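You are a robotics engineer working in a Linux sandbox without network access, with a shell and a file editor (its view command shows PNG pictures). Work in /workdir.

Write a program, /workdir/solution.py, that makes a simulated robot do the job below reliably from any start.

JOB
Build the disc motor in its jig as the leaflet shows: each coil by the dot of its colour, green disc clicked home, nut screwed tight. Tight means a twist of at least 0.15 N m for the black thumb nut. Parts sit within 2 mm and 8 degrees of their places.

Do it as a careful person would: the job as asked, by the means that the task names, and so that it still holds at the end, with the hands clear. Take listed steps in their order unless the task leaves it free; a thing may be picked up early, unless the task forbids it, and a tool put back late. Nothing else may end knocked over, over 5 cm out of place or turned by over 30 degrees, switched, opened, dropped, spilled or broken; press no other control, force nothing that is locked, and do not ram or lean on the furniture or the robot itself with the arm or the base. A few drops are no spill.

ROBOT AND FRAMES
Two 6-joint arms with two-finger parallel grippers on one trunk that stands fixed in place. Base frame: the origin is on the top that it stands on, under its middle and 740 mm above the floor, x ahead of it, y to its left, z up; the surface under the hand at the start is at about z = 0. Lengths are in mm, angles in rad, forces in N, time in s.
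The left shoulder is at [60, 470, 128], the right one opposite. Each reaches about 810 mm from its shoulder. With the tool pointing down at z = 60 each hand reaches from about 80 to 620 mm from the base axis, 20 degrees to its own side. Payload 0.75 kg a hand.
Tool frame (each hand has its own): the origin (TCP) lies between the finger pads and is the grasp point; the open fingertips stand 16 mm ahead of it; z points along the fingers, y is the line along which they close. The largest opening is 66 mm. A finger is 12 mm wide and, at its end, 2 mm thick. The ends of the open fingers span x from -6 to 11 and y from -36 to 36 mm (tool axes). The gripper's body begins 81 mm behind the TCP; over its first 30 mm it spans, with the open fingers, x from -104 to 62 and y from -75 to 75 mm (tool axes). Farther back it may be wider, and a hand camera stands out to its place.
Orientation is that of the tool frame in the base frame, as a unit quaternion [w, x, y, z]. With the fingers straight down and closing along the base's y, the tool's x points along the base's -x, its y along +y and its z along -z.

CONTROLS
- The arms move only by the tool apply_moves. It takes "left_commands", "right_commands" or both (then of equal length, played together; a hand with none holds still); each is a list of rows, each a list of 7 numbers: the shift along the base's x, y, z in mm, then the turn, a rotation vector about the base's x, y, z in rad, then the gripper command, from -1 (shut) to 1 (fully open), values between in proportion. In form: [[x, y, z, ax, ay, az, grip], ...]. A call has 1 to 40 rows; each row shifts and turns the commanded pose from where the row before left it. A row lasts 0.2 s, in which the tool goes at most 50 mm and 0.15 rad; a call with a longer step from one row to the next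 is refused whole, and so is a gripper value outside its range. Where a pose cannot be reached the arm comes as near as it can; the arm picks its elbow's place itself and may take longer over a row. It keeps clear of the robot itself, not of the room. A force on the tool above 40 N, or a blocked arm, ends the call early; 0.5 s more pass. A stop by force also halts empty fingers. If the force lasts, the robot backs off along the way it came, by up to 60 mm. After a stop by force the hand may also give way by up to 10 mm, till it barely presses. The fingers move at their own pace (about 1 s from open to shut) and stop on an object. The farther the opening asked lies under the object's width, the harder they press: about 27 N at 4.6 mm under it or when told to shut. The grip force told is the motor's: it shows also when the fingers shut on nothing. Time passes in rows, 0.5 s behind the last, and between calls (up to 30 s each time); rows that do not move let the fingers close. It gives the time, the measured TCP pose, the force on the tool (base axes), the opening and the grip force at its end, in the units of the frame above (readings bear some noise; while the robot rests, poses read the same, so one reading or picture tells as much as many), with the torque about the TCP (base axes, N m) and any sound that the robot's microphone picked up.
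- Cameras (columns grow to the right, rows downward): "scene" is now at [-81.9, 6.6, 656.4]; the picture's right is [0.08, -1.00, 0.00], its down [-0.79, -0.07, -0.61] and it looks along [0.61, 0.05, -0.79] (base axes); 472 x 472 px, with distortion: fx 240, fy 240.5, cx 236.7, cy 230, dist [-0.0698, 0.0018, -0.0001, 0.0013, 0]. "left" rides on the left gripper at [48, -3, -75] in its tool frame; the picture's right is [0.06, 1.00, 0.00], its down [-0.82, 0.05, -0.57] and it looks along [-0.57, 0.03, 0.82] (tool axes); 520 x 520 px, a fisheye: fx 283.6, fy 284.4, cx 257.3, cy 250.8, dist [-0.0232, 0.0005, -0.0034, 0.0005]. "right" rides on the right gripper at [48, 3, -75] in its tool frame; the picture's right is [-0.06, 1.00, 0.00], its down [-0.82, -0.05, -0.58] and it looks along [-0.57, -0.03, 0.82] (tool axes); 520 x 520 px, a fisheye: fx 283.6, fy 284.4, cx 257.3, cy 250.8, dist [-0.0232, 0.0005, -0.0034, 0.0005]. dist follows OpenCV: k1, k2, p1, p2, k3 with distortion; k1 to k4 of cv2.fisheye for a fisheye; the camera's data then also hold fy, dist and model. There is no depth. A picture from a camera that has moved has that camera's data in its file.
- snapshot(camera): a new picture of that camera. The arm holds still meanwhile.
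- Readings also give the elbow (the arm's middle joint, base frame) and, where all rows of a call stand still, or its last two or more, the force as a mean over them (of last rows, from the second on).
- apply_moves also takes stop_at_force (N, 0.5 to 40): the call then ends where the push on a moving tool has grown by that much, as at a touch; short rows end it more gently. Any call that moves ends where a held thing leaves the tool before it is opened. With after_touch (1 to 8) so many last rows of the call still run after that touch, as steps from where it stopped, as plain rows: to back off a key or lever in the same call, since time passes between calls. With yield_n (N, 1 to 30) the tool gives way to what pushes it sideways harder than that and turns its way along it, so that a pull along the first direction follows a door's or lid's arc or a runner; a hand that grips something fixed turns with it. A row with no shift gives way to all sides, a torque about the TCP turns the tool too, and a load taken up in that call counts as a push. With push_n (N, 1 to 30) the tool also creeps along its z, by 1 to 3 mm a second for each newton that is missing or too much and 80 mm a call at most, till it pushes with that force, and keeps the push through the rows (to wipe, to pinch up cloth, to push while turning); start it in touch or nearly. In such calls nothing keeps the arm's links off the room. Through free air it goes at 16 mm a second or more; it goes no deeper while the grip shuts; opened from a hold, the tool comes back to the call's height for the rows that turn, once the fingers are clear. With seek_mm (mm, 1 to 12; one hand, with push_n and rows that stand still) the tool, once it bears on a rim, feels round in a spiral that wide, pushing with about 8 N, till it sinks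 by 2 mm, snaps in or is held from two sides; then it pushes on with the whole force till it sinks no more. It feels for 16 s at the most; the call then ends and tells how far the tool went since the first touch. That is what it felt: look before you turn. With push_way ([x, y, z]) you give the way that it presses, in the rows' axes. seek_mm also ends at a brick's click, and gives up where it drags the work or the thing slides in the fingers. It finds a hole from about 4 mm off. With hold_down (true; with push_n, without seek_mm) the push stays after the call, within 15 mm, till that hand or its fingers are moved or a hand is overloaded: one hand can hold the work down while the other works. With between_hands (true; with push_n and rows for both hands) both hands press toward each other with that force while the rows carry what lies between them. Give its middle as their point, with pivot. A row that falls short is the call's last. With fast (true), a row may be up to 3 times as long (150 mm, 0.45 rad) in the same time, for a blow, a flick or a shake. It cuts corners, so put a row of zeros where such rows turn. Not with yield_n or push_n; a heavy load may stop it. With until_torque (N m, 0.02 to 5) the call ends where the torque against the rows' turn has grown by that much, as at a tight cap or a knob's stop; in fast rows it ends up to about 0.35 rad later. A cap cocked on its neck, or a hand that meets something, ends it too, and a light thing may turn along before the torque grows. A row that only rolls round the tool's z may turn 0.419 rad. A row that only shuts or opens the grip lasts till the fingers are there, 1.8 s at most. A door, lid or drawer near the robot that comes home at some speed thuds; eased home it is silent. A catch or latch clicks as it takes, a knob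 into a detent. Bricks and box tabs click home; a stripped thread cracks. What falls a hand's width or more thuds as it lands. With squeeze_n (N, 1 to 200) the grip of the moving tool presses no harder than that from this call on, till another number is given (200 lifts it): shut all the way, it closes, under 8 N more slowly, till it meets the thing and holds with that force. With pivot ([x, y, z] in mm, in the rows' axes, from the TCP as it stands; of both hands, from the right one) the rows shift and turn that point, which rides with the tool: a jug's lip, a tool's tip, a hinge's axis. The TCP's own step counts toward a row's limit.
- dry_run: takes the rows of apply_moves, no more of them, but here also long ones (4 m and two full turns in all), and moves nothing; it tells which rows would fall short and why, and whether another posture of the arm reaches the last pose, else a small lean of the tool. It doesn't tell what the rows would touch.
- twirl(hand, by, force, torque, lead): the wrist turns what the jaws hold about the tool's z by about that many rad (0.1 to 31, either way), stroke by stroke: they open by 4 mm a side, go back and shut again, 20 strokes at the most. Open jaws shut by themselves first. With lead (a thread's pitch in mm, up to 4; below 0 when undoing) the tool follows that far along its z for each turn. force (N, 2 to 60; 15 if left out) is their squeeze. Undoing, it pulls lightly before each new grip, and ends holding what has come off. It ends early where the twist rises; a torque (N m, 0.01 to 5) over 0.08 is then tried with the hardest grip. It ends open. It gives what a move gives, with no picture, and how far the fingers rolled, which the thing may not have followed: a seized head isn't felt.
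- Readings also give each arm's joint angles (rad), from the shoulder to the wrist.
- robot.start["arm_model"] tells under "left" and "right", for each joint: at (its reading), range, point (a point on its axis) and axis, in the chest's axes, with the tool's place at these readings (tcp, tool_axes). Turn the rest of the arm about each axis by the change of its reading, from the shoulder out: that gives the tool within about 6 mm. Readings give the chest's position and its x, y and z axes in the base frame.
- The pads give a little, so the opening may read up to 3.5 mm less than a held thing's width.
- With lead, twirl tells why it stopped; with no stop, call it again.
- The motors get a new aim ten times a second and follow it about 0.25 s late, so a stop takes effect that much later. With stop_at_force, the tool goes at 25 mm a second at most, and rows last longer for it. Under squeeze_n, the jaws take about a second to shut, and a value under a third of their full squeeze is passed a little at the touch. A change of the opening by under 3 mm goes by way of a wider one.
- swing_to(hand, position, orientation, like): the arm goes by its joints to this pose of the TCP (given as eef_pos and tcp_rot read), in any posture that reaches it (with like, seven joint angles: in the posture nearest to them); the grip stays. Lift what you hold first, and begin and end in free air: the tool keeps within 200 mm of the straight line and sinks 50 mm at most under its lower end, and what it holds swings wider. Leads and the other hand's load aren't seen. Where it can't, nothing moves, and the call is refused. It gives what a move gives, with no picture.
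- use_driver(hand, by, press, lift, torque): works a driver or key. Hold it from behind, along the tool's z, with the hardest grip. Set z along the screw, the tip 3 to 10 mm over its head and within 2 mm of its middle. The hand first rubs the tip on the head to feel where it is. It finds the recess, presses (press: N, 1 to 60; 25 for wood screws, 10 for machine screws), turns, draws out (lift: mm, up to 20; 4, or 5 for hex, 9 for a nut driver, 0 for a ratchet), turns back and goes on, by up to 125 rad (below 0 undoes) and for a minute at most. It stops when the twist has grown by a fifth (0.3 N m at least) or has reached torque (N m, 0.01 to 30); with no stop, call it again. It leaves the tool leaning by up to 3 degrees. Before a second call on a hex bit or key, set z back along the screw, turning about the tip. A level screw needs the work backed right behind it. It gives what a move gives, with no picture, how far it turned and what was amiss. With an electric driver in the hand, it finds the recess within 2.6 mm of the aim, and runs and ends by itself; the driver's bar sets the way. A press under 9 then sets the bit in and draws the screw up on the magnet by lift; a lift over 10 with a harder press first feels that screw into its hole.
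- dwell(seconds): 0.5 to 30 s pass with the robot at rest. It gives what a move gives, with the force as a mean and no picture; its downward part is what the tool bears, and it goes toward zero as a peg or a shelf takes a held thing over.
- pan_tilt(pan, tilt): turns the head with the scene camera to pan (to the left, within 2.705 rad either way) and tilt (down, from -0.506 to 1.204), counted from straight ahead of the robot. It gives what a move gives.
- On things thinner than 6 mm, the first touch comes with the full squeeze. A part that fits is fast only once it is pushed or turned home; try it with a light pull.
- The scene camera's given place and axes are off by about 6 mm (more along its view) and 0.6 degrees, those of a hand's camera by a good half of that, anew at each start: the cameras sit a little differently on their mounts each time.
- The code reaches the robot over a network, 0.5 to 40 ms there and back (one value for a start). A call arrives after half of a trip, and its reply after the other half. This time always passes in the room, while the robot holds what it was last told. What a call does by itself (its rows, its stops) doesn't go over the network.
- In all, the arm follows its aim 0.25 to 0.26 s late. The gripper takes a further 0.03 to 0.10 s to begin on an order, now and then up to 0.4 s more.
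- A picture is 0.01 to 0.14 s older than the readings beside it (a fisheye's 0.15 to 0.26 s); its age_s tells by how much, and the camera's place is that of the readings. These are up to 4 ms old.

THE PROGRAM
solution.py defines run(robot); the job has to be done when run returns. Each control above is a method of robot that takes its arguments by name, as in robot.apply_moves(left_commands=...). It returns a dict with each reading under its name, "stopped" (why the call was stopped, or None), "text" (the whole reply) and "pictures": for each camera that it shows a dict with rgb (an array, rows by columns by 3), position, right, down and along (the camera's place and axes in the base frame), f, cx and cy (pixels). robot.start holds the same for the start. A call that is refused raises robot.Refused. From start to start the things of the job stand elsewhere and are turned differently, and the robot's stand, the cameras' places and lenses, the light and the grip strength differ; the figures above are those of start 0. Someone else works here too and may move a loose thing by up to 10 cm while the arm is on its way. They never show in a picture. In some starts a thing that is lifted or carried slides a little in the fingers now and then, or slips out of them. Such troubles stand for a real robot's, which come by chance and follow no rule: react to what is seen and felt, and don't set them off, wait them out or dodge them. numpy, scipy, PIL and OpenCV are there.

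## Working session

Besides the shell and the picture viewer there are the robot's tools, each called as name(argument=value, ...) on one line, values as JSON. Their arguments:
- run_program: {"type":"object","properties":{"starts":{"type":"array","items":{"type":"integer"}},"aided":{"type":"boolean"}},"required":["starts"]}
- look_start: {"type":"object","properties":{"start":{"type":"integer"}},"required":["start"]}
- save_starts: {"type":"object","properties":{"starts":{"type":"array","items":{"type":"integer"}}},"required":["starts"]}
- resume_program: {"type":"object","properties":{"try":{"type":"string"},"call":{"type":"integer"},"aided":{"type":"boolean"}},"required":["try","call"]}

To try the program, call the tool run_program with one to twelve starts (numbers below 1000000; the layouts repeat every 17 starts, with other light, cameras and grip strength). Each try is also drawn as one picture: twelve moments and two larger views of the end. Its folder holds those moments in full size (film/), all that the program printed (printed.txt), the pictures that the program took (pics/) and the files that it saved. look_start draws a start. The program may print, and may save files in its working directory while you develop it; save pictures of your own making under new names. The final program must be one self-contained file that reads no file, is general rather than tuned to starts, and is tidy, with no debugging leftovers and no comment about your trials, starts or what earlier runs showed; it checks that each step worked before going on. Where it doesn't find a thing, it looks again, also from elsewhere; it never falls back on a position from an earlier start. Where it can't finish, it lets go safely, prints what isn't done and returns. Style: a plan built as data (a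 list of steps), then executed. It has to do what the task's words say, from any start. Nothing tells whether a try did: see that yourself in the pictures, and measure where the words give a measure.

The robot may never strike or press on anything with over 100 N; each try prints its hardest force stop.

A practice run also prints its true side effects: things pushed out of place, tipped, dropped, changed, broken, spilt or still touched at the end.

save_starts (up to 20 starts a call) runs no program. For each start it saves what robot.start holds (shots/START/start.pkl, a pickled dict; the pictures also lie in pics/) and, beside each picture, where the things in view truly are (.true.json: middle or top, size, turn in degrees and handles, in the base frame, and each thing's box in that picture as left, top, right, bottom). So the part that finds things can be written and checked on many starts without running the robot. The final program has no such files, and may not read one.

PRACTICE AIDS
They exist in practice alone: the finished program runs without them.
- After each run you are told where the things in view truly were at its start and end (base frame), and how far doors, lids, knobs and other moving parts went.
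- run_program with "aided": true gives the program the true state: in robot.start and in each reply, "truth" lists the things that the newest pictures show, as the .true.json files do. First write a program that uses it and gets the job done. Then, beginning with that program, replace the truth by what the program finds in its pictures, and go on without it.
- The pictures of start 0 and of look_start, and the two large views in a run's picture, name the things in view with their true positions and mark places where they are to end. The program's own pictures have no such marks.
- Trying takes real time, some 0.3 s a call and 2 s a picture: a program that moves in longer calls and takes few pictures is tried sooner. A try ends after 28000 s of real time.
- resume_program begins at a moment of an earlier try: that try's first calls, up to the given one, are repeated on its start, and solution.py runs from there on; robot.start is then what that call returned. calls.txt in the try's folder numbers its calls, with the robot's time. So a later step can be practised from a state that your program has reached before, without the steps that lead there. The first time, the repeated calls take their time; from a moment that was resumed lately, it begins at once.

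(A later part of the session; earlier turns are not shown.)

```bash
cd /workdir; python3 -c "
import json,pickle
for s in range(17):
    t=json.load(open(f'shots/{s}/pics/000_scene.true.json'))
    d=pickle.load(open(f'shots/{s}/start.pkl','rb'))
    print('==',s,d['left_eef_pos'],d['left_tcp_rot'],d['right_eef_pos'],d['right_tcp_rot'],d['head pan, tilt'],d['pictures']['scene']['position'],d['chest position'], [ (p['f'],p['rgb'].shape[0]) for p in d['pictures'].values()])
    for x in t['things']:
        print('  ',x['name'],x['centre'],x.get('size'),x.get('yaw'),x.get('tilt'),x.get('foot_top_z',x.get('top_z')))
"
python3 -c "
from PIL import Image
ims=[Image.open(f'/workdir/shots/{s}/pics/000_scene.png').crop((60,80,420,340)) for s in range(17)]
W=Image.new('RGB',(360*4,260*5))
for i,m in enumerate(ims): W.paste(m,((i%4)*360,(i//4)*260))
W.save('/workdir/pics/all.png')
"
```

```text
== 0 [318.3, 272.6, 300.9] [-0.008, 0.0, 1.0, 0.006] [394.8, -469.6, 202.3] [-0.01, 0.002, 1.0, -0.001] [0.084, 0.913] [-81.9   6.6 656.4] [-0.1, 0.1, 127.9] [(240.0, 472), (283.6, 520), (283.6, 520)]
   red motor coil [470.0, 120.0, 25.0] [26.0, 24.0, 19.0] 106.0 0 [15.0, 34.0]
   yellow motor coil [316.0, 190.0, 25.0] [26.0, 24.0, 19.0] -45.0 0 [15.0, 34.0]
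   blue motor coil [359.0, 145.0, 25.0] [26.0, 24.0, 19.0] -90.0 0 [15.0, 34.0]
   red motor coil [359.0, 205.0, 25.0] [26.0, 24.0, 19.0] -90.0 0 [15.0, 34.0]
   yellow motor coil [261.0, 52.0, 25.0] [26.0, 24.0, 19.0] -68.0 0 [15.0, 34.0]
   blue motor coil [403.0, 206.0, 25.0] [26.0, 24.0, 19.0] -55.0 0 [15.0, 34.0]
   steel thrust bearing [248.0, 160.0, 20.0] [26.0, 26.0, 9.0] -72.0 0 [15.0, 24.0]
   motor rotor [452.0, -204.0, 32.0] [106.0, 106.0, 34.0] -172.0 0 [15.0, 49.0]
   brass collar [508.0, 195.0, 11.0] [22.0, 22.0, 9.0] 18.0 53 [-2.0, 25.0]
   green contact disc [251.0, -198.0, 22.0] [106.0, 106.0, 13.0] -105.0 0 [15.0, 28.0]
   black thumb nut [452.0, 278.0, 22.0] [28.0, 28.0, 14.0] -38.0 0 [15.0, 29.0]
   grey work shirt [338.0, -421.0, 46.0] None None None 141.0
   blue work shirt [326.0, 488.0, 44.0] None None None 145.0
   motor stator [359.0, 25.0, 58.0] [132.0, 132.0, 86.0] -90.0 0 [15.0, 101.0]
   motor board [359.0, 25.0, 12.0] [550.0, 280.0, 23.0] -90.0 0 [0.0, 23.0]
   motor leaflet [629.0, 25.0, 133.0] [420.0, 193.0, 265.0] -90.0 0 [0.0, 265.0]
== 1 [346.0, 234.4, 251.9] [-0.008, 0.002, 1.0, 0.006] [331.9, -117.1, 225.1] [-0.007, -0.004, 1.0, -0.009] [-0.122, 1.025] [-89.4  -8.7 648.1] [0.0, -0.1, 128.1] [(261.6, 472), (283.6, 520), (283.6, 520)]
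   red motor coil [429.0, 45.0, 25.0] [26.0, 24.0, 19.0] -90.0 0 [15.0, 34.0]
   yellow motor coil [250.0, 120.0, 25.0] [26.0, 24.0, 19.0] 80.0 0 [15.0, 34.0]
   blue motor coil [383.0, 58.0, 25.0] [26.0, 24.0, 19.0] -108.0 0 [15.0, 34.0]
   red motor coil [308.0, 138.0, 25.0] [26.0, 24.0, 19.0] 105.0 0 [15.0, 34.0]
   yellow motor coil [231.0, 9.0, 25.0] [26.0, 24.0, 19.0] -82.0 0 [15.0, 34.0]
   blue motor coil [429.0, 105.0, 25.0] [26.0, 24.0, 19.0] -90.0 0 [15.0, 34.0]
   steel thrust bearing [404.0, 209.0, 12.0] [26.0, 26.0, 9.0] -174.0 44 [-1.0, 26.0]
   motor rotor [366.0, -245.0, 33.0] [106.0, 106.0, 34.0] 94.0 1 [15.0, 51.0]
   brass collar [521.0, -32.0, 5.0] [22.0, 22.0, 9.0] -166.0 180 [0.0, 9.0]
   green contact disc [189.0, -260.0, 16.0] [106.0, 106.0, 13.0] -139.0 11 [-4.0, 36.0]
   black thumb nut [447.0, 219.0, 7.0] [28.0, 28.0, 14.0] 6.0 0 [0.0, 14.0]
   motor stator [359.0, -75.0, 58.0] [132.0, 132.0, 86.0] -90.0 0 [15.0, 101.0]
   motor board [359.0, -75.0, 12.0] [550.0, 280.0, 23.0] -90.0 0 [0.0, 23.0]
   blue work shirt [326.0, 388.0, 44.0] None None None 145.0
   motor leaflet [629.0, -75.0, 133.0] [420.0, 193.0, 265.0] -90.0 0 [0.0, 265.0]
   grey work shirt [338.0, -521.0, 46.0] None None None 141.0
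== 2 [328.9, 128.2, 225.5] [-0.007, 0.002, 1.0, 0.009] [323.1, -140.0, 225.2] [-0.007, -0.003, 1.0, -0.009] [-0.075, 1.033] [-89.6  -5.4 647.4] [0.1, 0.0, 128.0] [(249.0, 472), (283.6, 520), (283.6, 520)]
   red motor coil [407.0, 62.0, 25.0] [26.0, 24.0, 19.0] -13.0 0 [15.0, 34.0]
   yellow motor coil [302.0, 82.0, 25.0] [26.0, 24.0, 19.0] 94.0 0 [15.0, 34.0]
   blue motor coil [329.0, 33.0, 25.0] [26.0, 24.0, 19.0] -170.0 0 [15.0, 34.0]
   red motor coil [330.0, 124.0, 25.0] [26.0, 24.0, 19.0] 95.0 0 [15.0, 34.0]
   yellow motor coil [196.0, 47.0, 12.0] [26.0, 24.0, 19.0] -100.0 90 [0.0, 24.0]
   blue motor coil [429.0, 105.0, 25.0] [26.0, 24.0, 19.0] -90.0 0 [15.0, 34.0]
   steel thrust bearing [204.0, -140.0, 5.0] [26.0, 26.0, 9.0] 62.0 0 [0.0, 9.0]
   motor rotor [456.0, -307.0, 32.0] [106.0, 106.0, 34.0] -87.0 0 [15.0, 49.0]
   brass collar [202.0, -9.0, 5.0] [22.0, 22.0, 9.0] 146.0 0 [0.0, 9.0]
   green contact disc [287.0, -240.0, 22.0] [106.0, 106.0, 13.0] -90.0 0 [15.0, 28.0]
   black thumb nut [429.0, 170.0, 22.0] [28.0, 28.0, 14.0] -90.0 0 [15.0, 29.0]
   motor stator [359.0, -75.0, 58.0] [132.0, 132.0, 86.0] -90.0 0 [15.0, 101.0]
   motor board [359.0, -75.0, 12.0] [550.0, 280.0, 23.0] -90.0 0 [0.0, 23.0]
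   blue work shirt [325.0, 388.0, 44.0] None None None 145.0
   motor leaflet [626.0, -7.0, 133.0] [420.0, 193.0, 265.0] -91.0 0 [0.0, 265.0]
   grey work shirt [338.0, -521.0, 46.0] None None None 141.0
== 3 [341.1, 242.2, 251.0] [-0.008, 0.002, 1.0, 0.006] [341.4, -84.0, 224.1] [-0.007, -0.004, 1.0, -0.009] [-0.237, 1.065] [-93.5 -16.1 645.3] [-0.1, 0.1, 128.2] [(270.5, 472), (283.6, 520), (283.6, 520)]
   red motor coil [423.0, -2.0, 25.0] [26.0, 24.0, 19.0] -94.0 0 [15.0, 34.0]
   yellow motor coil [256.0, 116.0, 25.0] [26.0, 24.0, 19.0] -70.0 0 [15.0, 34.0]
   blue motor coil [321.0, 32.0, 25.0] [26.0, 24.0, 19.0] 96.0 0 [15.0, 34.0]
   red motor coil [312.0, 82.0, 25.0] [26.0, 24.0, 19.0] 136.0 0 [15.0, 34.0]
   yellow motor coil [177.0, 46.0, 25.0] [26.0, 24.0, 19.0] 142.0 0 [15.0, 34.0]
   blue motor coil [357.0, 137.0, 25.0] [26.0, 24.0, 19.0] 31.0 0 [15.0, 34.0]
   steel thrust bearing [171.0, 114.0, 20.0] [26.0, 26.0, 9.0] 27.0 0 [15.0, 24.0]
   motor rotor [378.0, -306.0, 32.0] [106.0, 106.0, 34.0] -138.0 0 [15.0, 49.0]
   brass collar [215.0, -1.0, 20.0] [22.0, 22.0, 9.0] -35.0 0 [15.0, 24.0]
   green contact disc [179.0, -284.0, 22.0] [106.0, 106.0, 13.0] 101.0 0 [15.0, 28.0]
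   black thumb nut [427.0, 172.0, 22.0] [28.0, 28.0, 14.0] -147.0 0 [15.0, 29.0]
   motor stator [309.0, -75.0, 58.0] [132.0, 132.0, 86.0] -90.0 0 [15.0, 101.0]
   motor board [309.0, -75.0, 12.0] [550.0, 280.0, 23.0] -90.0 0 [0.0, 23.0]
   blue work shirt [276.0, 387.0, 44.0] None None None 143.0
   motor leaflet [579.0, -51.0, 133.0] [420.0, 193.0, 265.0] -92.0 0 [0.0, 265.0]
== 4 [321.5, 146.9, 225.4] [-0.007, 0.002, 1.0, 0.009] [344.0, -73.2, 223.8] [-0.007, -0.004, 1.0, -0.01] [-0.267, 0.956] [-87.  -19.9 653.1] [0.1, 0.0, 128.1] [(252.9, 472), (283.6, 520), (283.6, 520)]
   red motor coil [393.0, 59.0, 25.0] [26.0, 24.0, 19.0] 73.0 0 [15.0, 34.0]
   yellow motor coil [199.0, 126.0, 25.0] [26.0, 24.0, 19.0] -18.0 0 [15.0, 34.0]
   blue motor coil [309.0, 45.0, 25.0] [26.0, 24.0, 19.0] -90.0 0 [15.0, 34.0]
   red motor coil [268.0, 179.0, 25.0] [26.0, 24.0, 19.0] 159.0 0 [15.0, 34.0]
   yellow motor coil [154.0, 41.0, 16.0] [26.0, 24.0, 19.0] -179.0 39 [0.0, 31.0]
   blue motor coil [398.0, 108.0, 25.0] [26.0, 24.0, 19.0] -18.0 0 [15.0, 34.0]
   steel thrust bearing [140.0, -140.0, 5.0] [26.0, 26.0, 9.0] -13.0 180 [0.0, 9.0]
   motor rotor [375.0, -303.0, 33.0] [106.0, 106.0, 34.0] -164.0 1 [15.0, 51.0]
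   brass collar [249.0, 95.0, 20.0] [22.0, 22.0, 9.0] -6.0 0 [15.0, 24.0]
   green contact disc [192.0, -285.0, 22.0] [106.0, 106.0, 13.0] -69.0 0 [15.0, 28.0]
   black thumb nut [352.0, 237.0, 7.0] [28.0, 28.0, 14.0] 15.0 180 [0.0, 14.0]
   motor stator [309.0, -75.0, 58.0] [132.0, 132.0, 86.0] -90.0 0 [15.0, 101.0]
   motor board [309.0, -75.0, 12.0] [550.0, 280.0, 23.0] -90.0 0 [0.0, 23.0]
   motor leaflet [575.0, -86.0, 133.0] [420.0, 193.0, 265.0] -92.0 0 [0.0, 265.0]
   blue work shirt [276.0, 388.0, 44.0] None None None 144.0
== 5 [284.4, 211.0, 317.7] [-0.006, 0.002, 1.0, 0.007] [339.4, -91.0, 224.3] [-0.007, -0.004, 1.0, -0.01] [-0.152, 1.084] [-93.8 -10.1 644. ] [0.0, 0.0, 127.9] [(279.2, 472), (283.6, 520), (283.6, 520)]
   red motor coil [454.0, 8.0, 25.0] [26.0, 24.0, 19.0] -164.0 0 [15.0, 34.0]
   yellow motor coil [228.0, 140.0, 25.0] [26.0, 24.0, 19.0] -174.0 0 [15.0, 34.0]
   blue motor coil [379.0, 36.0, 25.0] [26.0, 24.0, 19.0] 17.0 0 [15.0, 34.0]
   red motor coil [332.0, 97.0, 25.0] [26.0, 24.0, 19.0] 162.0 0 [15.0, 34.0]
   yellow motor coil [289.0, 45.0, 25.0] [26.0, 24.0, 19.0] -90.0 0 [15.0, 34.0]
   blue motor coil [404.0, 81.0, 25.0] [26.0, 24.0, 19.0] -109.0 0 [15.0, 34.0]
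   steel thrust bearing [475.0, 161.0, 20.0] [26.0, 26.0, 9.0] 3.0 0 [15.0, 24.0]
   motor rotor [353.0, -268.0, 32.0] [106.0, 106.0, 34.0] 81.0 0 [15.0, 49.0]
   brass collar [198.0, 187.0, 5.0] [22.0, 22.0, 9.0] -141.0 0 [0.0, 9.0]
   green contact disc [202.0, -235.0, 18.0] [106.0, 106.0, 13.0] -89.0 13 [0.0, 36.0]
   black thumb nut [472.0, 246.0, 7.0] [28.0, 28.0, 14.0] -71.0 0 [0.0, 14.0]
   motor stator [359.0, -75.0, 58.0] [132.0, 132.0, 86.0] -90.0 0 [15.0, 101.0]
   motor board [359.0, -75.0, 12.0] [550.0, 280.0, 23.0] -90.0 0 [0.0, 23.0]
   motor leaflet [622.0, -79.0, 133.0] [420.0, 193.0, 265.0] -87.0 0 [0.0, 265.0]
   blue work shirt [326.0, 388.0, 44.0] None None None 145.0
== 6 [345.3, 235.5, 226.2] [-0.008, 0.001, 1.0, 0.007] [340.3, -88.9, 224.4] [-0.008, -0.005, 1.0, -0.009] [-0.054, 0.998] [-87.1  -3.9 650. ] [-0.1, -0.0, 127.9] [(271.8, 472), (283.6, 520), (283.6, 520)]
   red motor coil [429.0, 45.0, 25.0] [26.0, 24.0, 19.0] -90.0 0 [15.0, 34.0]
   yellow motor coil [322.0, 92.0, 25.0] [26.0, 24.0, 19.0] -58.0 0 [15.0, 34.0]
   blue motor coil [359.0, 45.0, 25.0] [26.0, 24.0, 19.0] -90.0 0 [15.0, 34.0]
   red motor coil [382.0, 125.0, 25.0] [26.0, 24.0, 19.0] -14.0 0 [15.0, 34.0]
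   yellow motor coil [235.0, 60.0, 25.0] [26.0, 24.0, 19.0] 4.0 0 [15.0, 34.0]
   blue motor coil [472.0, 84.0, 25.0] [26.0, 24.0, 19.0] -170.0 0 [15.0, 34.0]
   steel thrust bearing [233.0, 193.0, 20.0] [26.0, 26.0, 9.0] 71.0 0 [15.0, 24.0]
   motor rotor [195.0, -34.0, 27.0] [106.0, 106.0, 34.0] 78.0 13 [-3.0, 57.0]
   brass collar [518.0, 204.0, 5.0] [22.0, 22.0, 9.0] 122.0 0 [0.0, 9.0]
   green contact disc [337.0, -269.0, 22.0] [106.0, 106.0, 13.0] -147.0 0 [15.0, 28.0]
   black thumb nut [461.0, 153.0, 22.0] [28.0, 28.0, 14.0] -172.0 0 [15.0, 29.0]
   motor stator [359.0, -75.0, 58.0] [132.0, 132.0, 86.0] -90.0 0 [15.0, 101.0]
   motor board [359.0, -75.0, 12.0] [550.0, 280.0, 23.0] -90.0 0 [0.0, 23.0]
   blue work shirt [325.0, 388.0, 44.0] None None None 145.0
   motor leaflet [615.0, -104.0, 133.0] [420.0, 193.0, 265.0] -90.0 0 [0.0, 265.0]
== 7 [364.9, 203.8, 225.4] [-0.008, 0.002, 1.0, 0.007] [340.0, -89.7, 224.9] [-0.008, -0.004, 1.0, -0.008] [-0.267, 1.075] [-94.9 -17.8 644.5] [-0.2, -0.2, 128.0] [(271.6, 472), (283.6, 520), (283.6, 520)]
   red motor coil [409.0, 14.0, 25.0] [26.0, 24.0, 19.0] 50.0 0 [15.0, 34.0]
   yellow motor coil [204.0, 129.0, 25.0] [26.0, 24.0, 19.0] 90.0 0 [15.0, 34.0]
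   blue motor coil [355.0, 45.0, 25.0] [26.0, 24.0, 19.0] -173.0 0 [15.0, 34.0]
   red motor coil [286.0, 102.0, 25.0] [26.0, 24.0, 19.0] 57.0 0 [15.0, 34.0]
   yellow motor coil [211.0, -3.0, 25.0] [26.0, 24.0, 19.0] 77.0 0 [15.0, 34.0]
   blue motor coil [428.0, 122.0, 25.0] [26.0, 24.0, 19.0] 155.0 0 [15.0, 34.0]
   steel thrust bearing [187.0, -45.0, 20.0] [26.0, 26.0, 9.0] 89.0 0 [15.0, 24.0]
   motor rotor [381.0, -240.0, 32.0] [106.0, 106.0, 34.0] -90.0 0 [15.0, 49.0]
   brass collar [225.0, 177.0, 20.0] [22.0, 22.0, 9.0] -15.0 0 [15.0, 24.0]
   green contact disc [173.0, -242.0, 22.0] [106.0, 106.0, 13.0] -108.0 0 [15.0, 28.0]
   black thumb nut [382.0, 194.0, 22.0] [28.0, 28.0, 14.0] 47.0 0 [15.0, 29.0]
   motor stator [309.0, -75.0, 58.0] [132.0, 132.0, 86.0] -90.0 0 [15.0, 101.0]
   motor board [309.0, -75.0, 12.0] [550.0, 280.0, 23.0] -90.0 0 [0.0, 23.0]
   motor leaflet [569.0, -73.0, 133.0] [420.0, 193.0, 265.0] -88.0 0 [0.0, 265.0]
   blue work shirt [276.0, 387.0, 44.0] None None None 143.0
== 8 [281.9, 392.2, 270.9] [-0.007, 0.0, 1.0, 0.003] [393.7, -469.1, 201.8] [-0.011, 0.0, 1.0, 0.001] [0.019, 0.902] [-81.    1.5 657.3] [0.2, 0.1, 128.1] [(261.6, 472), (283.6, 520), (283.6, 520)]
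   red motor coil [408.0, 106.0, 25.0] [26.0, 24.0, 19.0] 178.0 0 [15.0, 34.0]
   yellow motor coil [205.0, 178.0, 25.0] [26.0, 24.0, 19.0] -41.0 0 [15.0, 34.0]
   blue motor coil [321.0, 133.0, 25.0] [26.0, 24.0, 19.0] 77.0 0 [15.0, 34.0]
   red motor coil [300.0, 239.0, 25.0] [26.0, 24.0, 19.0] -67.0 0 [15.0, 34.0]
   yellow motor coil [264.0, 136.0, 25.0] [26.0, 24.0, 19.0] 151.0 0 [15.0, 34.0]
   blue motor coil [414.0, 226.0, 25.0] [26.0, 24.0, 19.0] 34.0 0 [15.0, 34.0]
   steel thrust bearing [291.0, 311.0, 12.0] [26.0, 26.0, 9.0] -31.0 40 [-3.0, 27.0]
   motor rotor [381.0, -140.0, 32.0] [106.0, 106.0, 34.0] -90.0 0 [15.0, 49.0]
   brass collar [144.0, 148.0, 5.0] [22.0, 22.0, 9.0] 66.0 0 [0.0, 9.0]
   green contact disc [223.0, -211.0, 22.0] [106.0, 106.0, 13.0] 6.0 0 [15.0, 28.0]
   black thumb nut [336.0, 334.0, 7.0] [28.0, 28.0, 14.0] -159.0 180 [0.0, 14.0]
   grey work shirt [322.0, -420.0, 55.0] None None None 192.0
   blue work shirt [276.0, 488.0, 44.0] None None None 145.0
   motor stator [309.0, 25.0, 58.0] [132.0, 132.0, 86.0] -90.0 0 [15.0, 101.0]
   motor board [309.0, 25.0, 12.0] [550.0, 280.0, 23.0] -90.0 0 [0.0, 23.0]
== 9 [294.5, 197.0, 299.0] [-0.007, 0.002, 1.0, 0.008] [271.9, -94.8, 266.1] [-0.006, -0.005, 1.0, -0.01] [-0.291, 0.892] [-83.8 -22.9 658.1] [-0.0, 0.1, 128.1] [(261.3, 472), (283.6, 520), (283.6, 520)]
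   red motor coil [453.0, 16.0, 25.0] [26.0, 24.0, 19.0] 88.0 0 [15.0, 34.0]
   yellow motor coil [258.0, 103.0, 25.0] [26.0, 24.0, 19.0] 88.0 0 [15.0, 34.0]
   blue motor coil [340.0, 79.0, 25.0] [26.0, 24.0, 19.0] 123.0 0 [15.0, 34.0]
   red motor coil [305.0, 149.0, 25.0] [26.0, 24.0, 19.0] -33.0 0 [15.0, 34.0]
   yellow motor coil [244.0, -19.0, 25.0] [26.0, 24.0, 19.0] 122.0 0 [15.0, 34.0]
   blue motor coil [454.0, 128.0, 25.0] [26.0, 24.0, 19.0] -73.0 0 [15.0, 34.0]
   steel thrust bearing [456.0, 65.0, 20.0] [26.0, 26.0, 9.0] -2.0 0 [15.0, 24.0]
   motor rotor [431.0, -240.0, 32.0] [106.0, 106.0, 34.0] -90.0 0 [15.0, 49.0]
   brass collar [208.0, 103.0, 5.0] [22.0, 22.0, 9.0] 165.0 0 [0.0, 9.0]
   green contact disc [245.0, -289.0, 22.0] [106.0, 106.0, 13.0] 176.0 0 [15.0, 28.0]
   black thumb nut [394.0, 168.0, 22.0] [28.0, 28.0, 14.0] 162.0 0 [15.0, 29.0]
   motor stator [359.0, -75.0, 58.0] [132.0, 132.0, 86.0] -90.0 0 [15.0, 101.0]
   motor board [359.0, -75.0, 12.0] [550.0, 280.0, 23.0] -90.0 0 [0.0, 23.0]
   blue work shirt [326.0, 388.0, 44.0] None None None 145.0
   motor leaflet [627.0, -53.0, 133.0] [420.0, 193.0, 265.0] -87.0 0 [0.0, 265.0]
== 10 [293.1, 200.2, 286.9] [-0.006, 0.001, 1.0, 0.007] [333.8, -111.4, 224.8] [-0.007, -0.004, 1.0, -0.01] [-0.161, 0.93] [-83.6 -12.5 655.2] [-0.1, -0.0, 128.2] [(238.4, 472), (283.6, 520), (283.6, 520)]
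   red motor coil [371.0, 63.0, 25.0] [26.0, 24.0, 19.0] 85.0 0 [15.0, 34.0]
   yellow motor coil [228.0, 90.0, 25.0] [26.0, 24.0, 19.0] -105.0 0 [15.0, 34.0]
   blue motor coil [313.0, 69.0, 25.0] [26.0, 24.0, 19.0] -54.0 0 [15.0, 34.0]
   red motor coil [314.0, 138.0, 25.0] [26.0, 24.0, 19.0] 82.0 0 [15.0, 34.0]
   yellow motor coil [193.0, -5.0, 10.0] [26.0, 24.0, 19.0] 116.0 0 [0.0, 19.0]
   blue motor coil [424.0, 135.0, 25.0] [26.0, 24.0, 19.0] -150.0 0 [15.0, 34.0]
   steel thrust bearing [254.0, 179.0, 20.0] [26.0, 26.0, 9.0] -11.0 0 [15.0, 24.0]
   motor rotor [434.0, -313.0, 32.0] [106.0, 106.0, 34.0] -87.0 0 [15.0, 49.0]
   brass collar [471.0, -57.0, 20.0] [22.0, 22.0, 9.0] 151.0 0 [15.0, 24.0]
   green contact disc [202.0, -208.0, 18.0] [106.0, 106.0, 13.0] -46.0 13 [-5.0, 41.0]
   black thumb nut [401.0, 197.0, 22.0] [28.0, 28.0, 14.0] 87.0 0 [15.0, 29.0]
   motor stator [359.0, -75.0, 58.0] [132.0, 132.0, 86.0] -90.0 0 [15.0, 101.0]
   motor board [359.0, -75.0, 12.0] [550.0, 280.0, 23.0] -90.0 0 [0.0, 23.0]
   blue work shirt [325.0, 388.0, 44.0] None None None 145.0
   motor leaflet [631.0, -91.0, 133.0] [420.0, 193.0, 265.0] -88.0 0 [0.0, 265.0]
== 11 [311.9, 166.7, 225.8] [-0.007, 0.002, 1.0, 0.008] [330.0, -124.1, 250.3] [-0.006, -0.003, 1.0, -0.009] [-0.264, 1.035] [-92.1 -18.2 647.3] [-0.0, -0.0, 128.1] [(238.3, 472), (283.6, 520), (283.6, 520)]
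   red motor coil [462.0, -41.0, 25.0] [26.0, 24.0, 19.0] 4.0 0 [15.0, 34.0]
   yellow motor coil [289.0, 105.0, 25.0] [26.0, 24.0, 19.0] -90.0 0 [15.0, 34.0]
   blue motor coil [359.0, 45.0, 25.0] [26.0, 24.0, 19.0] -90.0 0 [15.0, 34.0]
   red motor coil [359.0, 105.0, 25.0] [26.0, 24.0, 19.0] -90.0 0 [15.0, 34.0]
   yellow motor coil [197.0, -1.0, 13.0] [26.0, 24.0, 19.0] -83.0 90 [-4.0, 31.0]
   blue motor coil [451.0, 60.0, 25.0] [26.0, 24.0, 19.0] 51.0 0 [15.0, 34.0]
   steel thrust bearing [191.0, 60.0, 5.0] [26.0, 26.0, 9.0] 56.0 0 [0.0, 9.0]
   motor rotor [433.0, -254.0, 34.0] [106.0, 106.0, 34.0] 11.0 2 [15.0, 52.0]
   brass collar [333.0, 147.0, 20.0] [22.0, 22.0, 9.0] -2.0 0 [15.0, 24.0]
   green contact disc [250.0, -299.0, 22.0] [106.0, 106.0, 13.0] -173.0 0 [15.0, 28.0]
   black thumb nut [459.0, 169.0, 22.0] [28.0, 28.0, 14.0] -5.0 0 [15.0, 29.0]
   motor stator [359.0, -75.0, 58.0] [132.0, 132.0, 86.0] -90.0 0 [15.0, 101.0]
   motor board [359.0, -75.0, 12.0] [550.0, 280.0, 23.0] -90.0 0 [0.0, 23.0]
   blue work shirt [326.0, 388.0, 44.0] None None None 145.0
   motor leaflet [619.0, -78.0, 133.0] [420.0, 193.0, 265.0] -90.0 0 [0.0, 265.0]
   grey work shirt [338.0, -521.0, 46.0] None None None 141.0
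== 12 [381.1, 344.6, 226.3] [-0.009, 0.001, 1.0, 0.003] [286.6, -13.7, 223.9] [-0.006, -0.005, 1.0, -0.01] [-0.012, 0.841] [-77.5  -1.  662.2] [0.1, -0.1, 128.0] [(236.6, 472), (283.6, 520), (283.6, 520)]
   red motor coil [460.0, 83.0, 25.0] [26.0, 24.0, 19.0] -177.0 0 [15.0, 34.0]
   yellow motor coil [277.0, 139.0, 25.0] [26.0, 24.0, 19.0] -163.0 0 [15.0, 34.0]
   blue motor coil [359.0, 95.0, 25.0] [26.0, 24.0, 19.0] -90.0 0 [15.0, 34.0]
   red motor coil [371.0, 168.0, 25.0] [26.0, 24.0, 19.0] 34.0 0 [15.0, 34.0]
   yellow motor coil [255.0, 75.0, 25.0] [26.0, 24.0, 19.0] -169.0 0 [15.0, 34.0]
   blue motor coil [429.0, 155.0, 25.0] [26.0, 24.0, 19.0] -90.0 0 [15.0, 34.0]
   steel thrust bearing [483.0, 304.0, 5.0] [26.0, 26.0, 9.0] 16.0 0 [0.0, 9.0]
   motor rotor [444.0, -184.0, 34.0] [106.0, 106.0, 34.0] 156.0 2 [14.0, 53.0]
   brass collar [229.0, 136.0, 20.0] [22.0, 22.0, 9.0] -23.0 0 [15.0, 24.0]
   green contact disc [232.0, -246.0, 22.0] [106.0, 106.0, 13.0] 27.0 0 [15.0, 28.0]
   black thumb nut [462.0, 204.0, 22.0] [28.0, 28.0, 14.0] -157.0 0 [15.0, 29.0]
   blue work shirt [325.0, 438.0, 44.0] None None None 145.0
   motor stator [359.0, -25.0, 58.0] [132.0, 132.0, 86.0] -90.0 0 [15.0, 101.0]
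   motor board [359.0, -25.0, 12.0] [550.0, 280.0, 23.0] -90.0 0 [0.0, 23.0]
   motor leaflet [629.0, -25.0, 133.0] [420.0, 193.0, 265.0] -90.0 0 [0.0, 265.0]
== 13 [377.5, 271.8, 246.7] [-0.009, 0.001, 1.0, 0.006] [337.8, -97.3, 224.3] [-0.007, -0.005, 1.0, -0.009] [-0.271, 0.92] [-84.9 -20.8 655.9] [-0.1, 0.2, 128.2] [(251.6, 472), (283.6, 520), (283.6, 520)]
   red motor coil [458.0, 31.0, 25.0] [26.0, 24.0, 19.0] 50.0 0 [15.0, 34.0]
   yellow motor coil [268.0, 88.0, 25.0] [26.0, 24.0, 19.0] -123.0 0 [15.0, 34.0]
   blue motor coil [359.0, 45.0, 25.0] [26.0, 24.0, 19.0] -90.0 0 [15.0, 34.0]
   red motor coil [342.0, 133.0, 25.0] [26.0, 24.0, 19.0] 4.0 0 [15.0, 34.0]
   yellow motor coil [232.0, -42.0, 25.0] [26.0, 24.0, 19.0] 180.0 0 [15.0, 34.0]
   blue motor coil [464.0, 84.0, 25.0] [26.0, 24.0, 19.0] 14.0 0 [15.0, 34.0]
   steel thrust bearing [462.0, 153.0, 20.0] [26.0, 26.0, 9.0] -16.0 0 [15.0, 24.0]
   motor rotor [362.0, -231.0, 32.0] [106.0, 106.0, 34.0] -16.0 0 [15.0, 49.0]
   brass collar [191.0, 107.0, 5.0] [22.0, 22.0, 9.0] 78.0 0 [0.0, 9.0]
   green contact disc [203.0, -258.0, 18.0] [106.0, 106.0, 13.0] 38.0 13 [-5.0, 41.0]
   black thumb nut [403.0, 196.0, 22.0] [28.0, 28.0, 14.0] -137.0 0 [15.0, 29.0]
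   motor stator [359.0, -75.0, 58.0] [132.0, 132.0, 86.0] -90.0 0 [15.0, 101.0]
   motor board [359.0, -75.0, 12.0] [550.0, 280.0, 23.0] -90.0 0 [0.0, 23.0]
   blue work shirt [325.0, 388.0, 44.0] None None None 145.0
   motor leaflet [623.0, -87.0, 133.0] [420.0, 193.0, 265.0] -91.0 0 [0.0, 265.0]
== 14 [281.3, 215.5, 320.5] [-0.006, 0.002, 1.0, 0.007] [345.0, -66.2, 223.8] [-0.007, -0.004, 1.0, -0.009] [-0.112, 0.915] [-82.1  -8.8 656.4] [0.0, -0.0, 128.1] [(268.4, 472), (283.6, 520), (283.6, 520)]
   red motor coil [445.0, 32.0, 25.0] [26.0, 24.0, 19.0] 116.0 0 [15.0, 34.0]
   yellow motor coil [249.0, 96.0, 25.0] [26.0, 24.0, 19.0] 46.0 0 [15.0, 34.0]
   blue motor coil [359.0, 45.0, 25.0] [26.0, 24.0, 19.0] -90.0 0 [15.0, 34.0]
   red motor coil [374.0, 87.0, 25.0] [26.0, 24.0, 19.0] 165.0 0 [15.0, 34.0]
   yellow motor coil [241.0, -19.0, 25.0] [26.0, 24.0, 19.0] -111.0 0 [15.0, 34.0]
   blue motor coil [480.0, 107.0, 25.0] [26.0, 24.0, 19.0] 67.0 0 [15.0, 34.0]
   steel thrust bearing [414.0, 220.0, 5.0] [26.0, 26.0, 9.0] -79.0 0 [0.0, 9.0]
   motor rotor [374.0, -308.0, 32.0] [106.0, 106.0, 34.0] 169.0 0 [15.0, 49.0]
   brass collar [200.0, 118.0, 5.0] [22.0, 22.0, 9.0] -4.0 0 [0.0, 9.0]
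   green contact disc [209.0, -227.0, 19.0] [106.0, 106.0, 13.0] 117.0 14 [-4.0, 43.0]
   black thumb nut [457.0, 173.0, 22.0] [28.0, 28.0, 14.0] -26.0 0 [15.0, 29.0]
   motor stator [359.0, -75.0, 58.0] [132.0, 132.0, 86.0] -90.0 0 [15.0, 101.0]
   motor board [359.0, -75.0, 12.0] [550.0, 280.0, 23.0] -90.0 0 [0.0, 23.0]
   motor leaflet [617.0, -35.0, 133.0] [420.0, 193.0, 265.0] -91.0 0 [0.0, 265.0]
   blue work shirt [325.0, 388.0, 44.0] None None None 145.0
== 15 [357.7, 214.9, 226.1] [-0.008, 0.002, 1.0, 0.006] [279.7, -65.7, 252.2] [-0.005, -0.003, 1.0, -0.009] [-0.314, 1.037] [-93.1 -21.7 647.3] [-0.1, 0.1, 128.0] [(257.5, 472), (283.6, 520), (283.6, 520)]
   red motor coil [429.0, 45.0, 25.0] [26.0, 24.0, 19.0] -90.0 0 [15.0, 34.0]
   yellow motor coil [194.0, 80.0, 10.0] [26.0, 24.0, 19.0] 40.0 0 [0.0, 19.0]
   blue motor coil [359.0, 45.0, 25.0] [26.0, 24.0, 19.0] -90.0 0 [15.0, 34.0]
   red motor coil [380.0, 99.0, 25.0] [26.0, 24.0, 19.0] 50.0 0 [15.0, 34.0]
   yellow motor coil [303.0, 64.0, 25.0] [26.0, 24.0, 19.0] 163.0 0 [15.0, 34.0]
   blue motor coil [429.0, 105.0, 25.0] [26.0, 24.0, 19.0] -90.0 0 [15.0, 34.0]
   steel thrust bearing [262.0, -18.0, 20.0] [26.0, 26.0, 9.0] -52.0 0 [15.0, 24.0]
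   motor rotor [431.0, -240.0, 32.0] [106.0, 106.0, 34.0] -90.0 0 [15.0, 49.0]
   brass collar [476.0, 39.0, 20.0] [22.0, 22.0, 9.0] -124.0 0 [15.0, 24.0]
   green contact disc [231.0, -238.0, 22.0] [106.0, 106.0, 13.0] -138.0 0 [15.0, 28.0]
   black thumb nut [400.0, 156.0, 22.0] [28.0, 28.0, 14.0] -25.0 0 [15.0, 29.0]
   motor stator [359.0, -75.0, 58.0] [132.0, 132.0, 86.0] -90.0 0 [15.0, 101.0]
   blue work shirt [326.0, 388.0, 44.0] None None None 145.0
   motor board [359.0, -75.0, 12.0] [550.0, 280.0, 23.0] -90.0 0 [0.0, 23.0]
   motor leaflet [619.0, -72.0, 133.0] [420.0, 193.0, 265.0] -88.0 0 [0.0, 265.0]
== 16 [357.1, 217.5, 225.7] [-0.009, 0.002, 1.0, 0.007] [279.3, -67.6, 269.1] [-0.004, -0.004, 1.0, -0.009] [-0.201, 0.93] [-84.2 -15.4 655.1] [-0.0, -0.0, 128.0] [(278.0, 472), (283.6, 520), (283.6, 520)]
   red motor coil [457.0, 32.0, 25.0] [26.0, 24.0, 19.0] 141.0 0 [15.0, 34.0]
   yellow motor coil [234.0, 123.0, 25.0] [26.0, 24.0, 19.0] 169.0 0 [15.0, 34.0]
   blue motor coil [346.0, 73.0, 25.0] [26.0, 24.0, 19.0] -156.0 0 [15.0, 34.0]
   red motor coil [362.0, 130.0, 25.0] [26.0, 24.0, 19.0] -73.0 0 [15.0, 34.0]
   yellow motor coil [238.0, 55.0, 25.0] [26.0, 24.0, 19.0] -71.0 0 [15.0, 34.0]
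   blue motor coil [429.0, 105.0, 25.0] [26.0, 24.0, 19.0] -90.0 0 [15.0, 34.0]
   steel thrust bearing [374.0, 179.0, 20.0] [26.0, 26.0, 9.0] 54.0 0 [15.0, 24.0]
   motor rotor [431.0, -240.0, 32.0] [106.0, 106.0, 34.0] -90.0 0 [15.0, 49.0]
   brass collar [240.0, -42.0, 20.0] [22.0, 22.0, 9.0] 92.0 0 [15.0, 24.0]
   green contact disc [205.0, -243.0, 18.0] [106.0, 106.0, 13.0] -159.0 13 [-4.0, 40.0]
   black thumb nut [478.0, 218.0, 7.0] [28.0, 28.0, 14.0] 100.0 0 [0.0, 14.0]
   blue work shirt [326.0, 388.0, 44.0] None None None 145.0
   motor stator [359.0, -75.0, 58.0] [132.0, 132.0, 86.0] -90.0 0 [15.0, 101.0]
   motor board [359.0, -75.0, 12.0] [550.0, 280.0, 23.0] -90.0 0 [0.0, 23.0]
   motor leaflet [629.0, -120.0, 133.0] [420.0, 193.0, 265.0] -91.0 0 [0.0, 265.0]
```

View /workdir/pics/all.png

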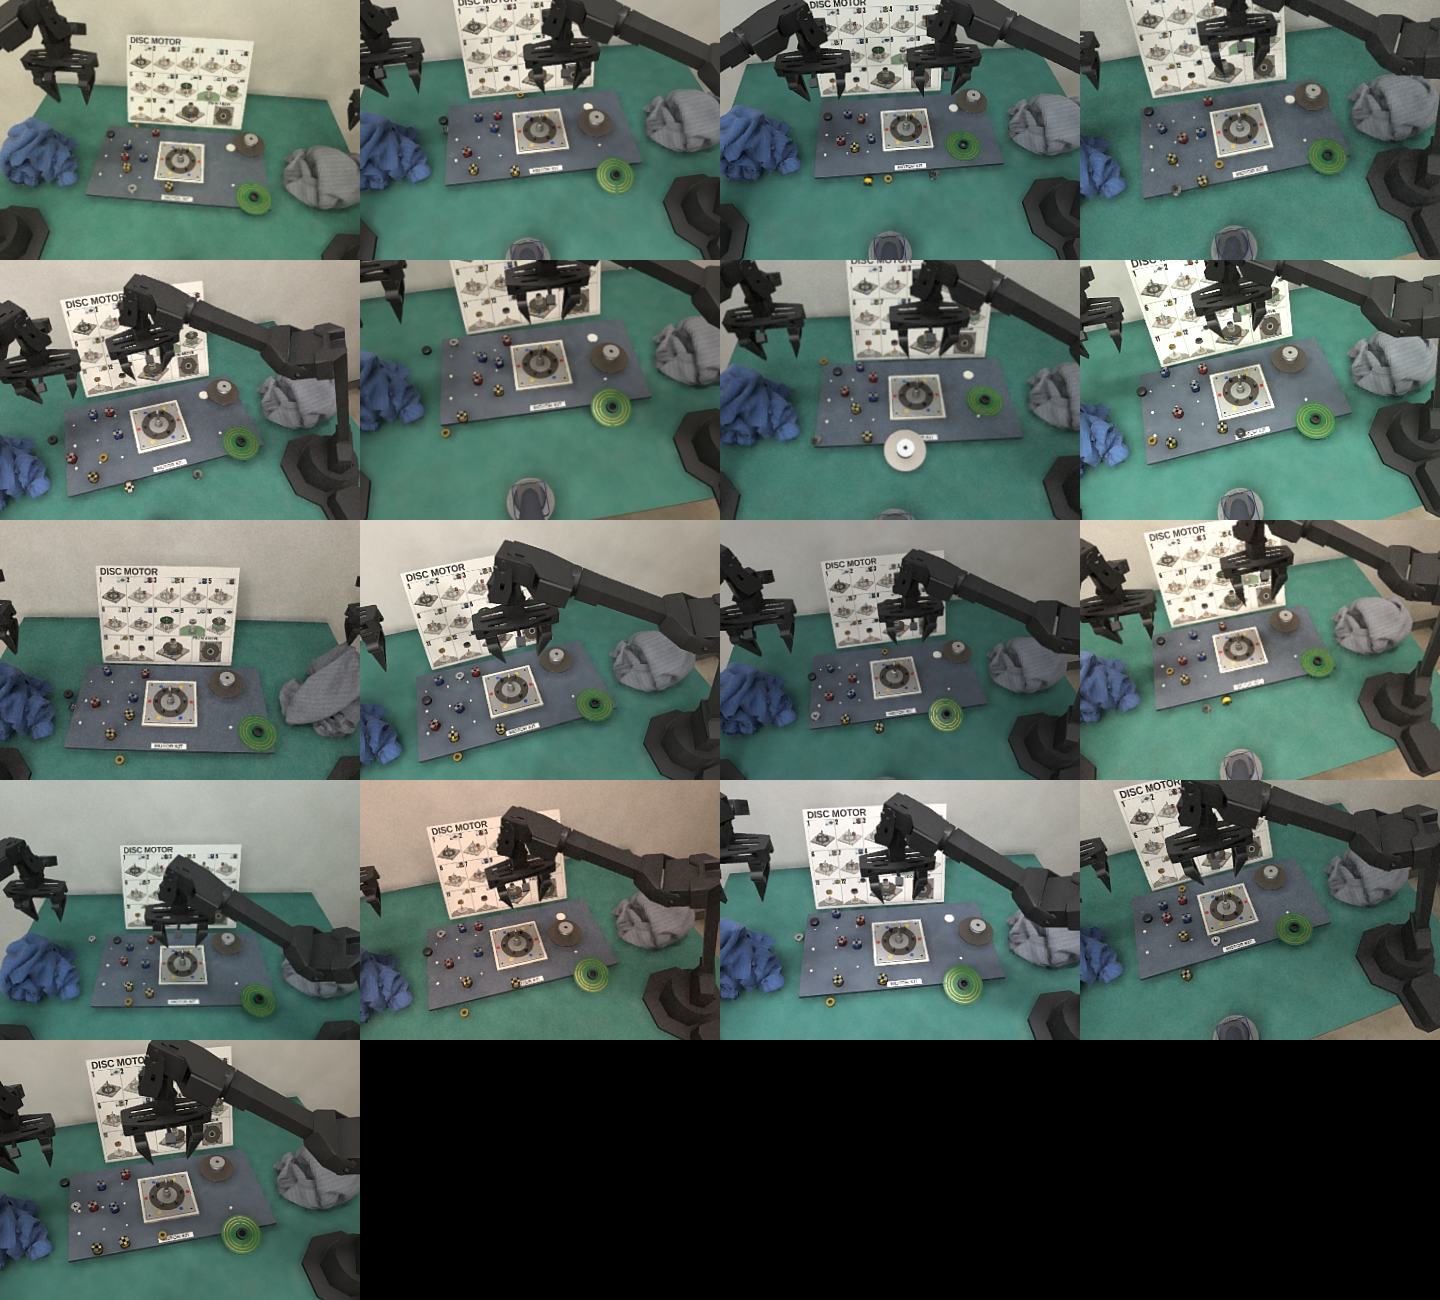

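```bash
mkdir -p /workdir/dev; cd /workdir; cat > dev/base0.py <<'EOF'
import numpy as np, cv2, pickle
from scipy.spatial.transform import Rotation as Rot
np.set_printoptions(precision=2, suppress=True, linewidth=200)
DOWN = np.diag([-1.,1,-1])
def q2R(q): return Rot.from_quat([q[1],q[2],q[3],q[0]]).as_matrix()
def rz(a): return Rot.from_rotvec([0,0,a]).as_matrix()
def ry(a): return Rot.from_rotvec([0,a,0]).as_matrix()
def rx(a): return Rot.from_rotvec([a,0,0]).as_matrix()
D=np.pi/180
class B:
    def __init__(s, robot):
        s.r=robot; s.last=robot.start; s.grip={'left':1,'right':1}; s.log=[]
    def pose(s,h): return np.array(s.last[h+'_eef_pos']), q2R(s.last[h+'_tcp_rot'])
    def rel(s,h,d,rv=(0,0,0),g=None,step=40,hold=0,**k):
        if g is not None: s.grip[h]=g
        d=np.array(d,float); rv=np.array(rv,float)
        n=int(max(1,np.ceil(np.linalg.norm(d)/step),np.ceil(np.linalg.norm(rv)/0.14)))
        rows=[list(d/n)+list(rv/n)+[s.grip[h]]]*n+[[0]*6+[s.grip[h]]]*hold
        s.last=s.r.apply_moves(**{h+'_commands':rows},**k)
        return s.last
    def go(s,h,p,R,**k):
        p0,R0=s.pose(h)
        s.rel(h,np.array(p)-p0,Rot.from_matrix(R@R0.T).as_rotvec(),**k)
        p1,R1=s.pose(h)
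        print('go',h,np.array(p),'err',p1-p,Rot.from_matrix(R1@R.T).as_rotvec()/D,s.last['stopped'],s.last[h+'_wrist_force'],list(s.last['pictures']))
    def snap(s,c,tag=''):
        r=s.r.snapshot(camera=c); r['tag']=tag; r['prev']={k:v for k,v in s.last.items() if k!='pictures'}; s.log.append(r); return r
    def save(s): pickle.dump(s.log,open('log.pkl','wb'))
EOF
cat dev/base0.py > solution.py; cat >> solution.py <<'EOF'
def run(robot):
    b=B(robot)
    R=ry(-35*D)@DOWN
    b.go('left',[400,60,220],R)
    print(b.last['text'])
    r=b.snap('left'); print(r['text'], r.keys())
    for y in (150,25,-90):
        for x,z in ((500,195),(470,110)):
            b.go('left',[x,y,z],R); b.snap('left')
    b.go('left',[400,25,200],R)
    b.go('left',[330,25,140],DOWN); b.snap('left')
    b.go('left',[370,25,130],ry(30*D)@DOWN); b.snap('left')
    b.go('left',[359,145,130],DOWN); b.snap('left')
    b.go('left',[359,145,70],DOWN); b.snap('left')
    b.rel('left',[0,0,0]); print(b.pose('left')[0])
    b.rel('left',[0,0,0]); print(b.pose('left')[0])
    b.rel('left',[0,0,0]); print(b.pose('left')[0])
    b.save()
EOF
```

```text
(no output)
```

run_program(starts=[0], aided=true)

```text
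start 0: the program ran to its end; ended at 18 s after 26 calls; force stops 0; side effects: none; picture: runs/002_start0/film.png
truly, at the start (base frame, mm): red motor coil middle [470.0, 120.0, 25.0], turned 106.0 degrees; yellow motor coil middle [316.0, 190.0, 25.0], turned -45.0 degrees; blue motor coil middle [359.0, 145.0, 25.0], turned -90.0 degrees; red motor coil middle [359.0, 205.0, 25.0], turned -90.0 degrees; yellow motor coil middle [261.0, 52.0, 25.0], turned -68.0 degrees; blue motor coil middle [403.0, 206.0, 25.0], turned -55.0 degrees; steel thrust bearing middle [248.0, 160.0, 20.0], turned -72.0 degrees; motor rotor middle [452.0, -204.0, 32.0], turned -172.0 degrees; brass collar middle [508.0, 195.0, 11.0], turned 18.0 degrees; green contact disc middle [251.0, -198.0, 22.0], turned -105.0 degrees; black thumb nut middle [452.0, 278.0, 22.0], turned -38.0 degrees; grey work shirt middle [338.0, -421.0, 46.0], its own corners (two of the hem, then the upper outer ends) [[433.0, -463.0, 2.0], [404.0, -445.0, 2.0], [435.0, -382.0, 31.0], [433.0, -394.0, 4.0]], the middle of its top edge [280.0, -399.0, 80.0], 12% lying open; blue work shirt middle [326.0, 488.0, 44.0], its own corners (two of the hem, then the upper outer ends) [[233.0, 480.0, 3.0], [336.0, 505.0, 2.0], [245.0, 364.0, 12.0], [258.0, 547.0, 1.0]], the middle of its top edge [434.0, 456.0, 5.0], 12% lying open; motor stator middle [359.0, 25.0, 58.0], turned -90.0 degrees; motor board middle [359.0, 25.0, 12.0], turned -90.0 degrees; motor leaflet middle [629.0, 25.0, 133.0], turned -90.0 degrees
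truly, at the end (base frame, mm): red motor coil middle [470.0, 120.0, 25.0], turned 106.0 degrees; yellow motor coil middle [316.0, 190.0, 25.0], turned -45.0 degrees; blue motor coil middle [359.0, 145.0, 25.0], turned -90.0 degrees; red motor coil middle [359.0, 205.0, 25.0], turned -90.0 degrees; yellow motor coil middle [261.0, 52.0, 25.0], turned -68.0 degrees; blue motor coil middle [403.0, 206.0, 25.0], turned -55.0 degrees; steel thrust bearing middle [248.0, 160.0, 20.0], turned -72.0 degrees; motor rotor middle [452.0, -204.0, 32.0], turned -172.0 degrees; brass collar middle [508.0, 195.0, 11.0], turned 18.0 degrees; green contact disc middle [251.0, -198.0, 22.0], turned -105.0 degrees; black thumb nut middle [452.0, 278.0, 22.0], turned -38.0 degrees; motor stator middle [359.0, 25.0, 58.0], turned -90.0 degrees; motor board middle [359.0, 25.0, 12.0], turned -90.0 degrees; grey work shirt middle [338.0, -421.0, 46.0], its own corners (two of the hem, then the upper outer ends) [[433.0, -463.0, 2.0], [404.0, -445.0, 2.0], [435.0, -382.0, 31.0], [433.0, -394.0, 4.0]], the middle of its top edge [280.0, -399.0, 80.0], 12% lying open; motor leaflet middle [629.0, 25.0, 133.0], turned -90.0 degrees; blue work shirt middle [326.0, 488.0, 44.0], its own corners (two of the hem, then the upper outer ends) [[233.0, 480.0, 3.0], [336.0, 505.0, 2.0], [245.0, 364.0, 12.0], [258.0, 547.0, 1.0]], the middle of its top edge [434.0, 456.0, 5.0], 12% lying open
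go left [400  60 220] err [-3.3  4.8 -7.3] [ 0.83  0.92 -0.34] None [-1.9, 4.9, -1.8] []
time: 2.0
left_eef_pos: [396.7, 64.8, 212.7]
left_tcp_rot: [0.293, 0.005, 0.956, 0.006]
left_wrist_force: [-1.9, 4.9, -1.8]
left_moment: [0.06, 0.08, -0.04]
left_opening: 66.1
left_grasp_force: 0.1
left_joint angles: [1.066, 0.374, 0.0, 1.222, -0.543, 1.285, 1.143]
left_elbow: [140.0, 325.2, 385.9]
right_eef_pos: [394.7, -469.6, 202.3]
right_tcp_rot: [-0.01, 0.002, 1.0, -0.001]
right_wrist_force: [0.1, 0.2, -0.3]
right_moment: [-0.06, -0.06, 0.02]
right_opening: 66.1
right_grasp_force: 0.2
right_joint angles: [0.002, -0.065, 0.0, 1.733, -0.002, 1.492, 0.005]
right_elbow: [100.2, -470.1, 431.0]
left joints allow a turn about the tool's z of: [4.189, -1.92]
chest position: [-0.1, 0.1, 127.9]
chest axes: [[1.0, 0.0, 0.0], [0.0, 1.0, 0.0], [0.0, 0.0, 1.0]]
head pan, tilt: [0.084, 0.913]
taken dict_keys(['stopped', 'text', 'taken', 'truth', 'pictures', 'tag', 'prev'])
go left [500 150 195] err [ 3.6 -4.9  0.2] [-0.39 -0.75  0.48] None [2.8, -2.0, 1.6] []
go left [470 150 110] err [-1.4  3.9 -2.4] [0.47 0.45 0.03] None [3.8, -2.9, 0.2] []
go left [500  25 195] err [ 2.1 -2.5  2.8] [-0.18 -0.28 -0.18] None [-4.7, 6.9, -2.7] []
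go left [470  25 110] err [ -2.4   1.9 -11.4] [ 0.65  0.45 -0.16] None [4.3, -7.2, -0.3] []
go left [500 -90 195] err [-18.4  70.7 -47.3] [ 0.   -0.28  0.  ] None [-2.9, 3.9, -0.1] []
go left [470 -90 110] err [11.2 69.6 37.6] [-0.11 -0.28 -0.03] None [-0.8, 2.1, 1.0] []
go left [400  25 200] err [ 1.2 -4.4 -8.1] [ 0.29  0.2  -0.15] None [3.6, -6.4, 1.9] []
go left [330  25 140] err [-7.   0.8  9.6] [-0.34 -0.69  0.57] None [-2.2, 3.9, -0.7] []
go left [370  25 130] err [-13.3   2.9   4.8] [  0.27 -10.3    1.  ] None [-3.2, 5.1, -2.0] []
go left [359 145 130] err [-0.6 -4.9 -0.1] [ 0.23  0.8  -0.46] None [2.5, -3.4, 0.1] []
go left [359 145  70] err [-0.8  1.2 10.7] [-1.26 -1.15 -0.34] None [0.1, -0.1, 2.4] []
[358.3 146.3  80.1]
[358.3 146.4  79.9]
[358.3 146.6  79.8]
```

```bash
cd /workdir; ls -R runs/002_start0 | head -80; cat runs/002_start0/calls.txt | cut -c1-250
```

```text
runs/002_start0:
calls.txt
film
film.png
log.pkl
pics
printed.txt
solution.py

runs/002_start0/film:
00_0s.png
01_0s.png
02_6s.png
03_6s.png
04_6s.png
05_12s.png
06_12s.png
07_17s.png
08_17s.png
09_17s.png
10_18s.png
11_18s.png

runs/002_start0/pics:
000_left.json
000_left.png
000_right.json
000_right.png
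000_scene.json
000_scene.png
002_left.json
002_left.png
004_left.json
004_left.png
006_left.json
006_left.png
009_left.json
009_left.png
011_left.json
011_left.png
013_left.json
013_left.png
015_left.json
015_left.png
019_left.json
019_left.png
021_left.json
021_left.png
023_left.json
023_left.png
025_left.json
025_left.png
1 2.0 s apply_moves
2 2.0 s snapshot
3 3.4 s apply_moves
4 3.4 s snapshot
5 4.5 s apply_moves
6 4.6 s snapshot
7 6.1 s apply_moves
8 6.2 s snapshot
9 7.3 s apply_moves
10 7.3 s snapshot
11 8.4 s apply_moves
12 8.4 s snapshot
13 9.3 s apply_moves
14 9.3 s snapshot
15 10.6 s apply_moves
16 12.3 s apply_moves
17 12.3 s snapshot
18 13.4 s apply_moves
19 13.5 s snapshot
20 15.0 s apply_moves
21 15.0 s snapshot
22 15.9 s apply_moves
23 16.0 s snapshot
24 16.7 s apply_moves
25 17.5 s apply_moves
26 18.2 s apply_moves
```

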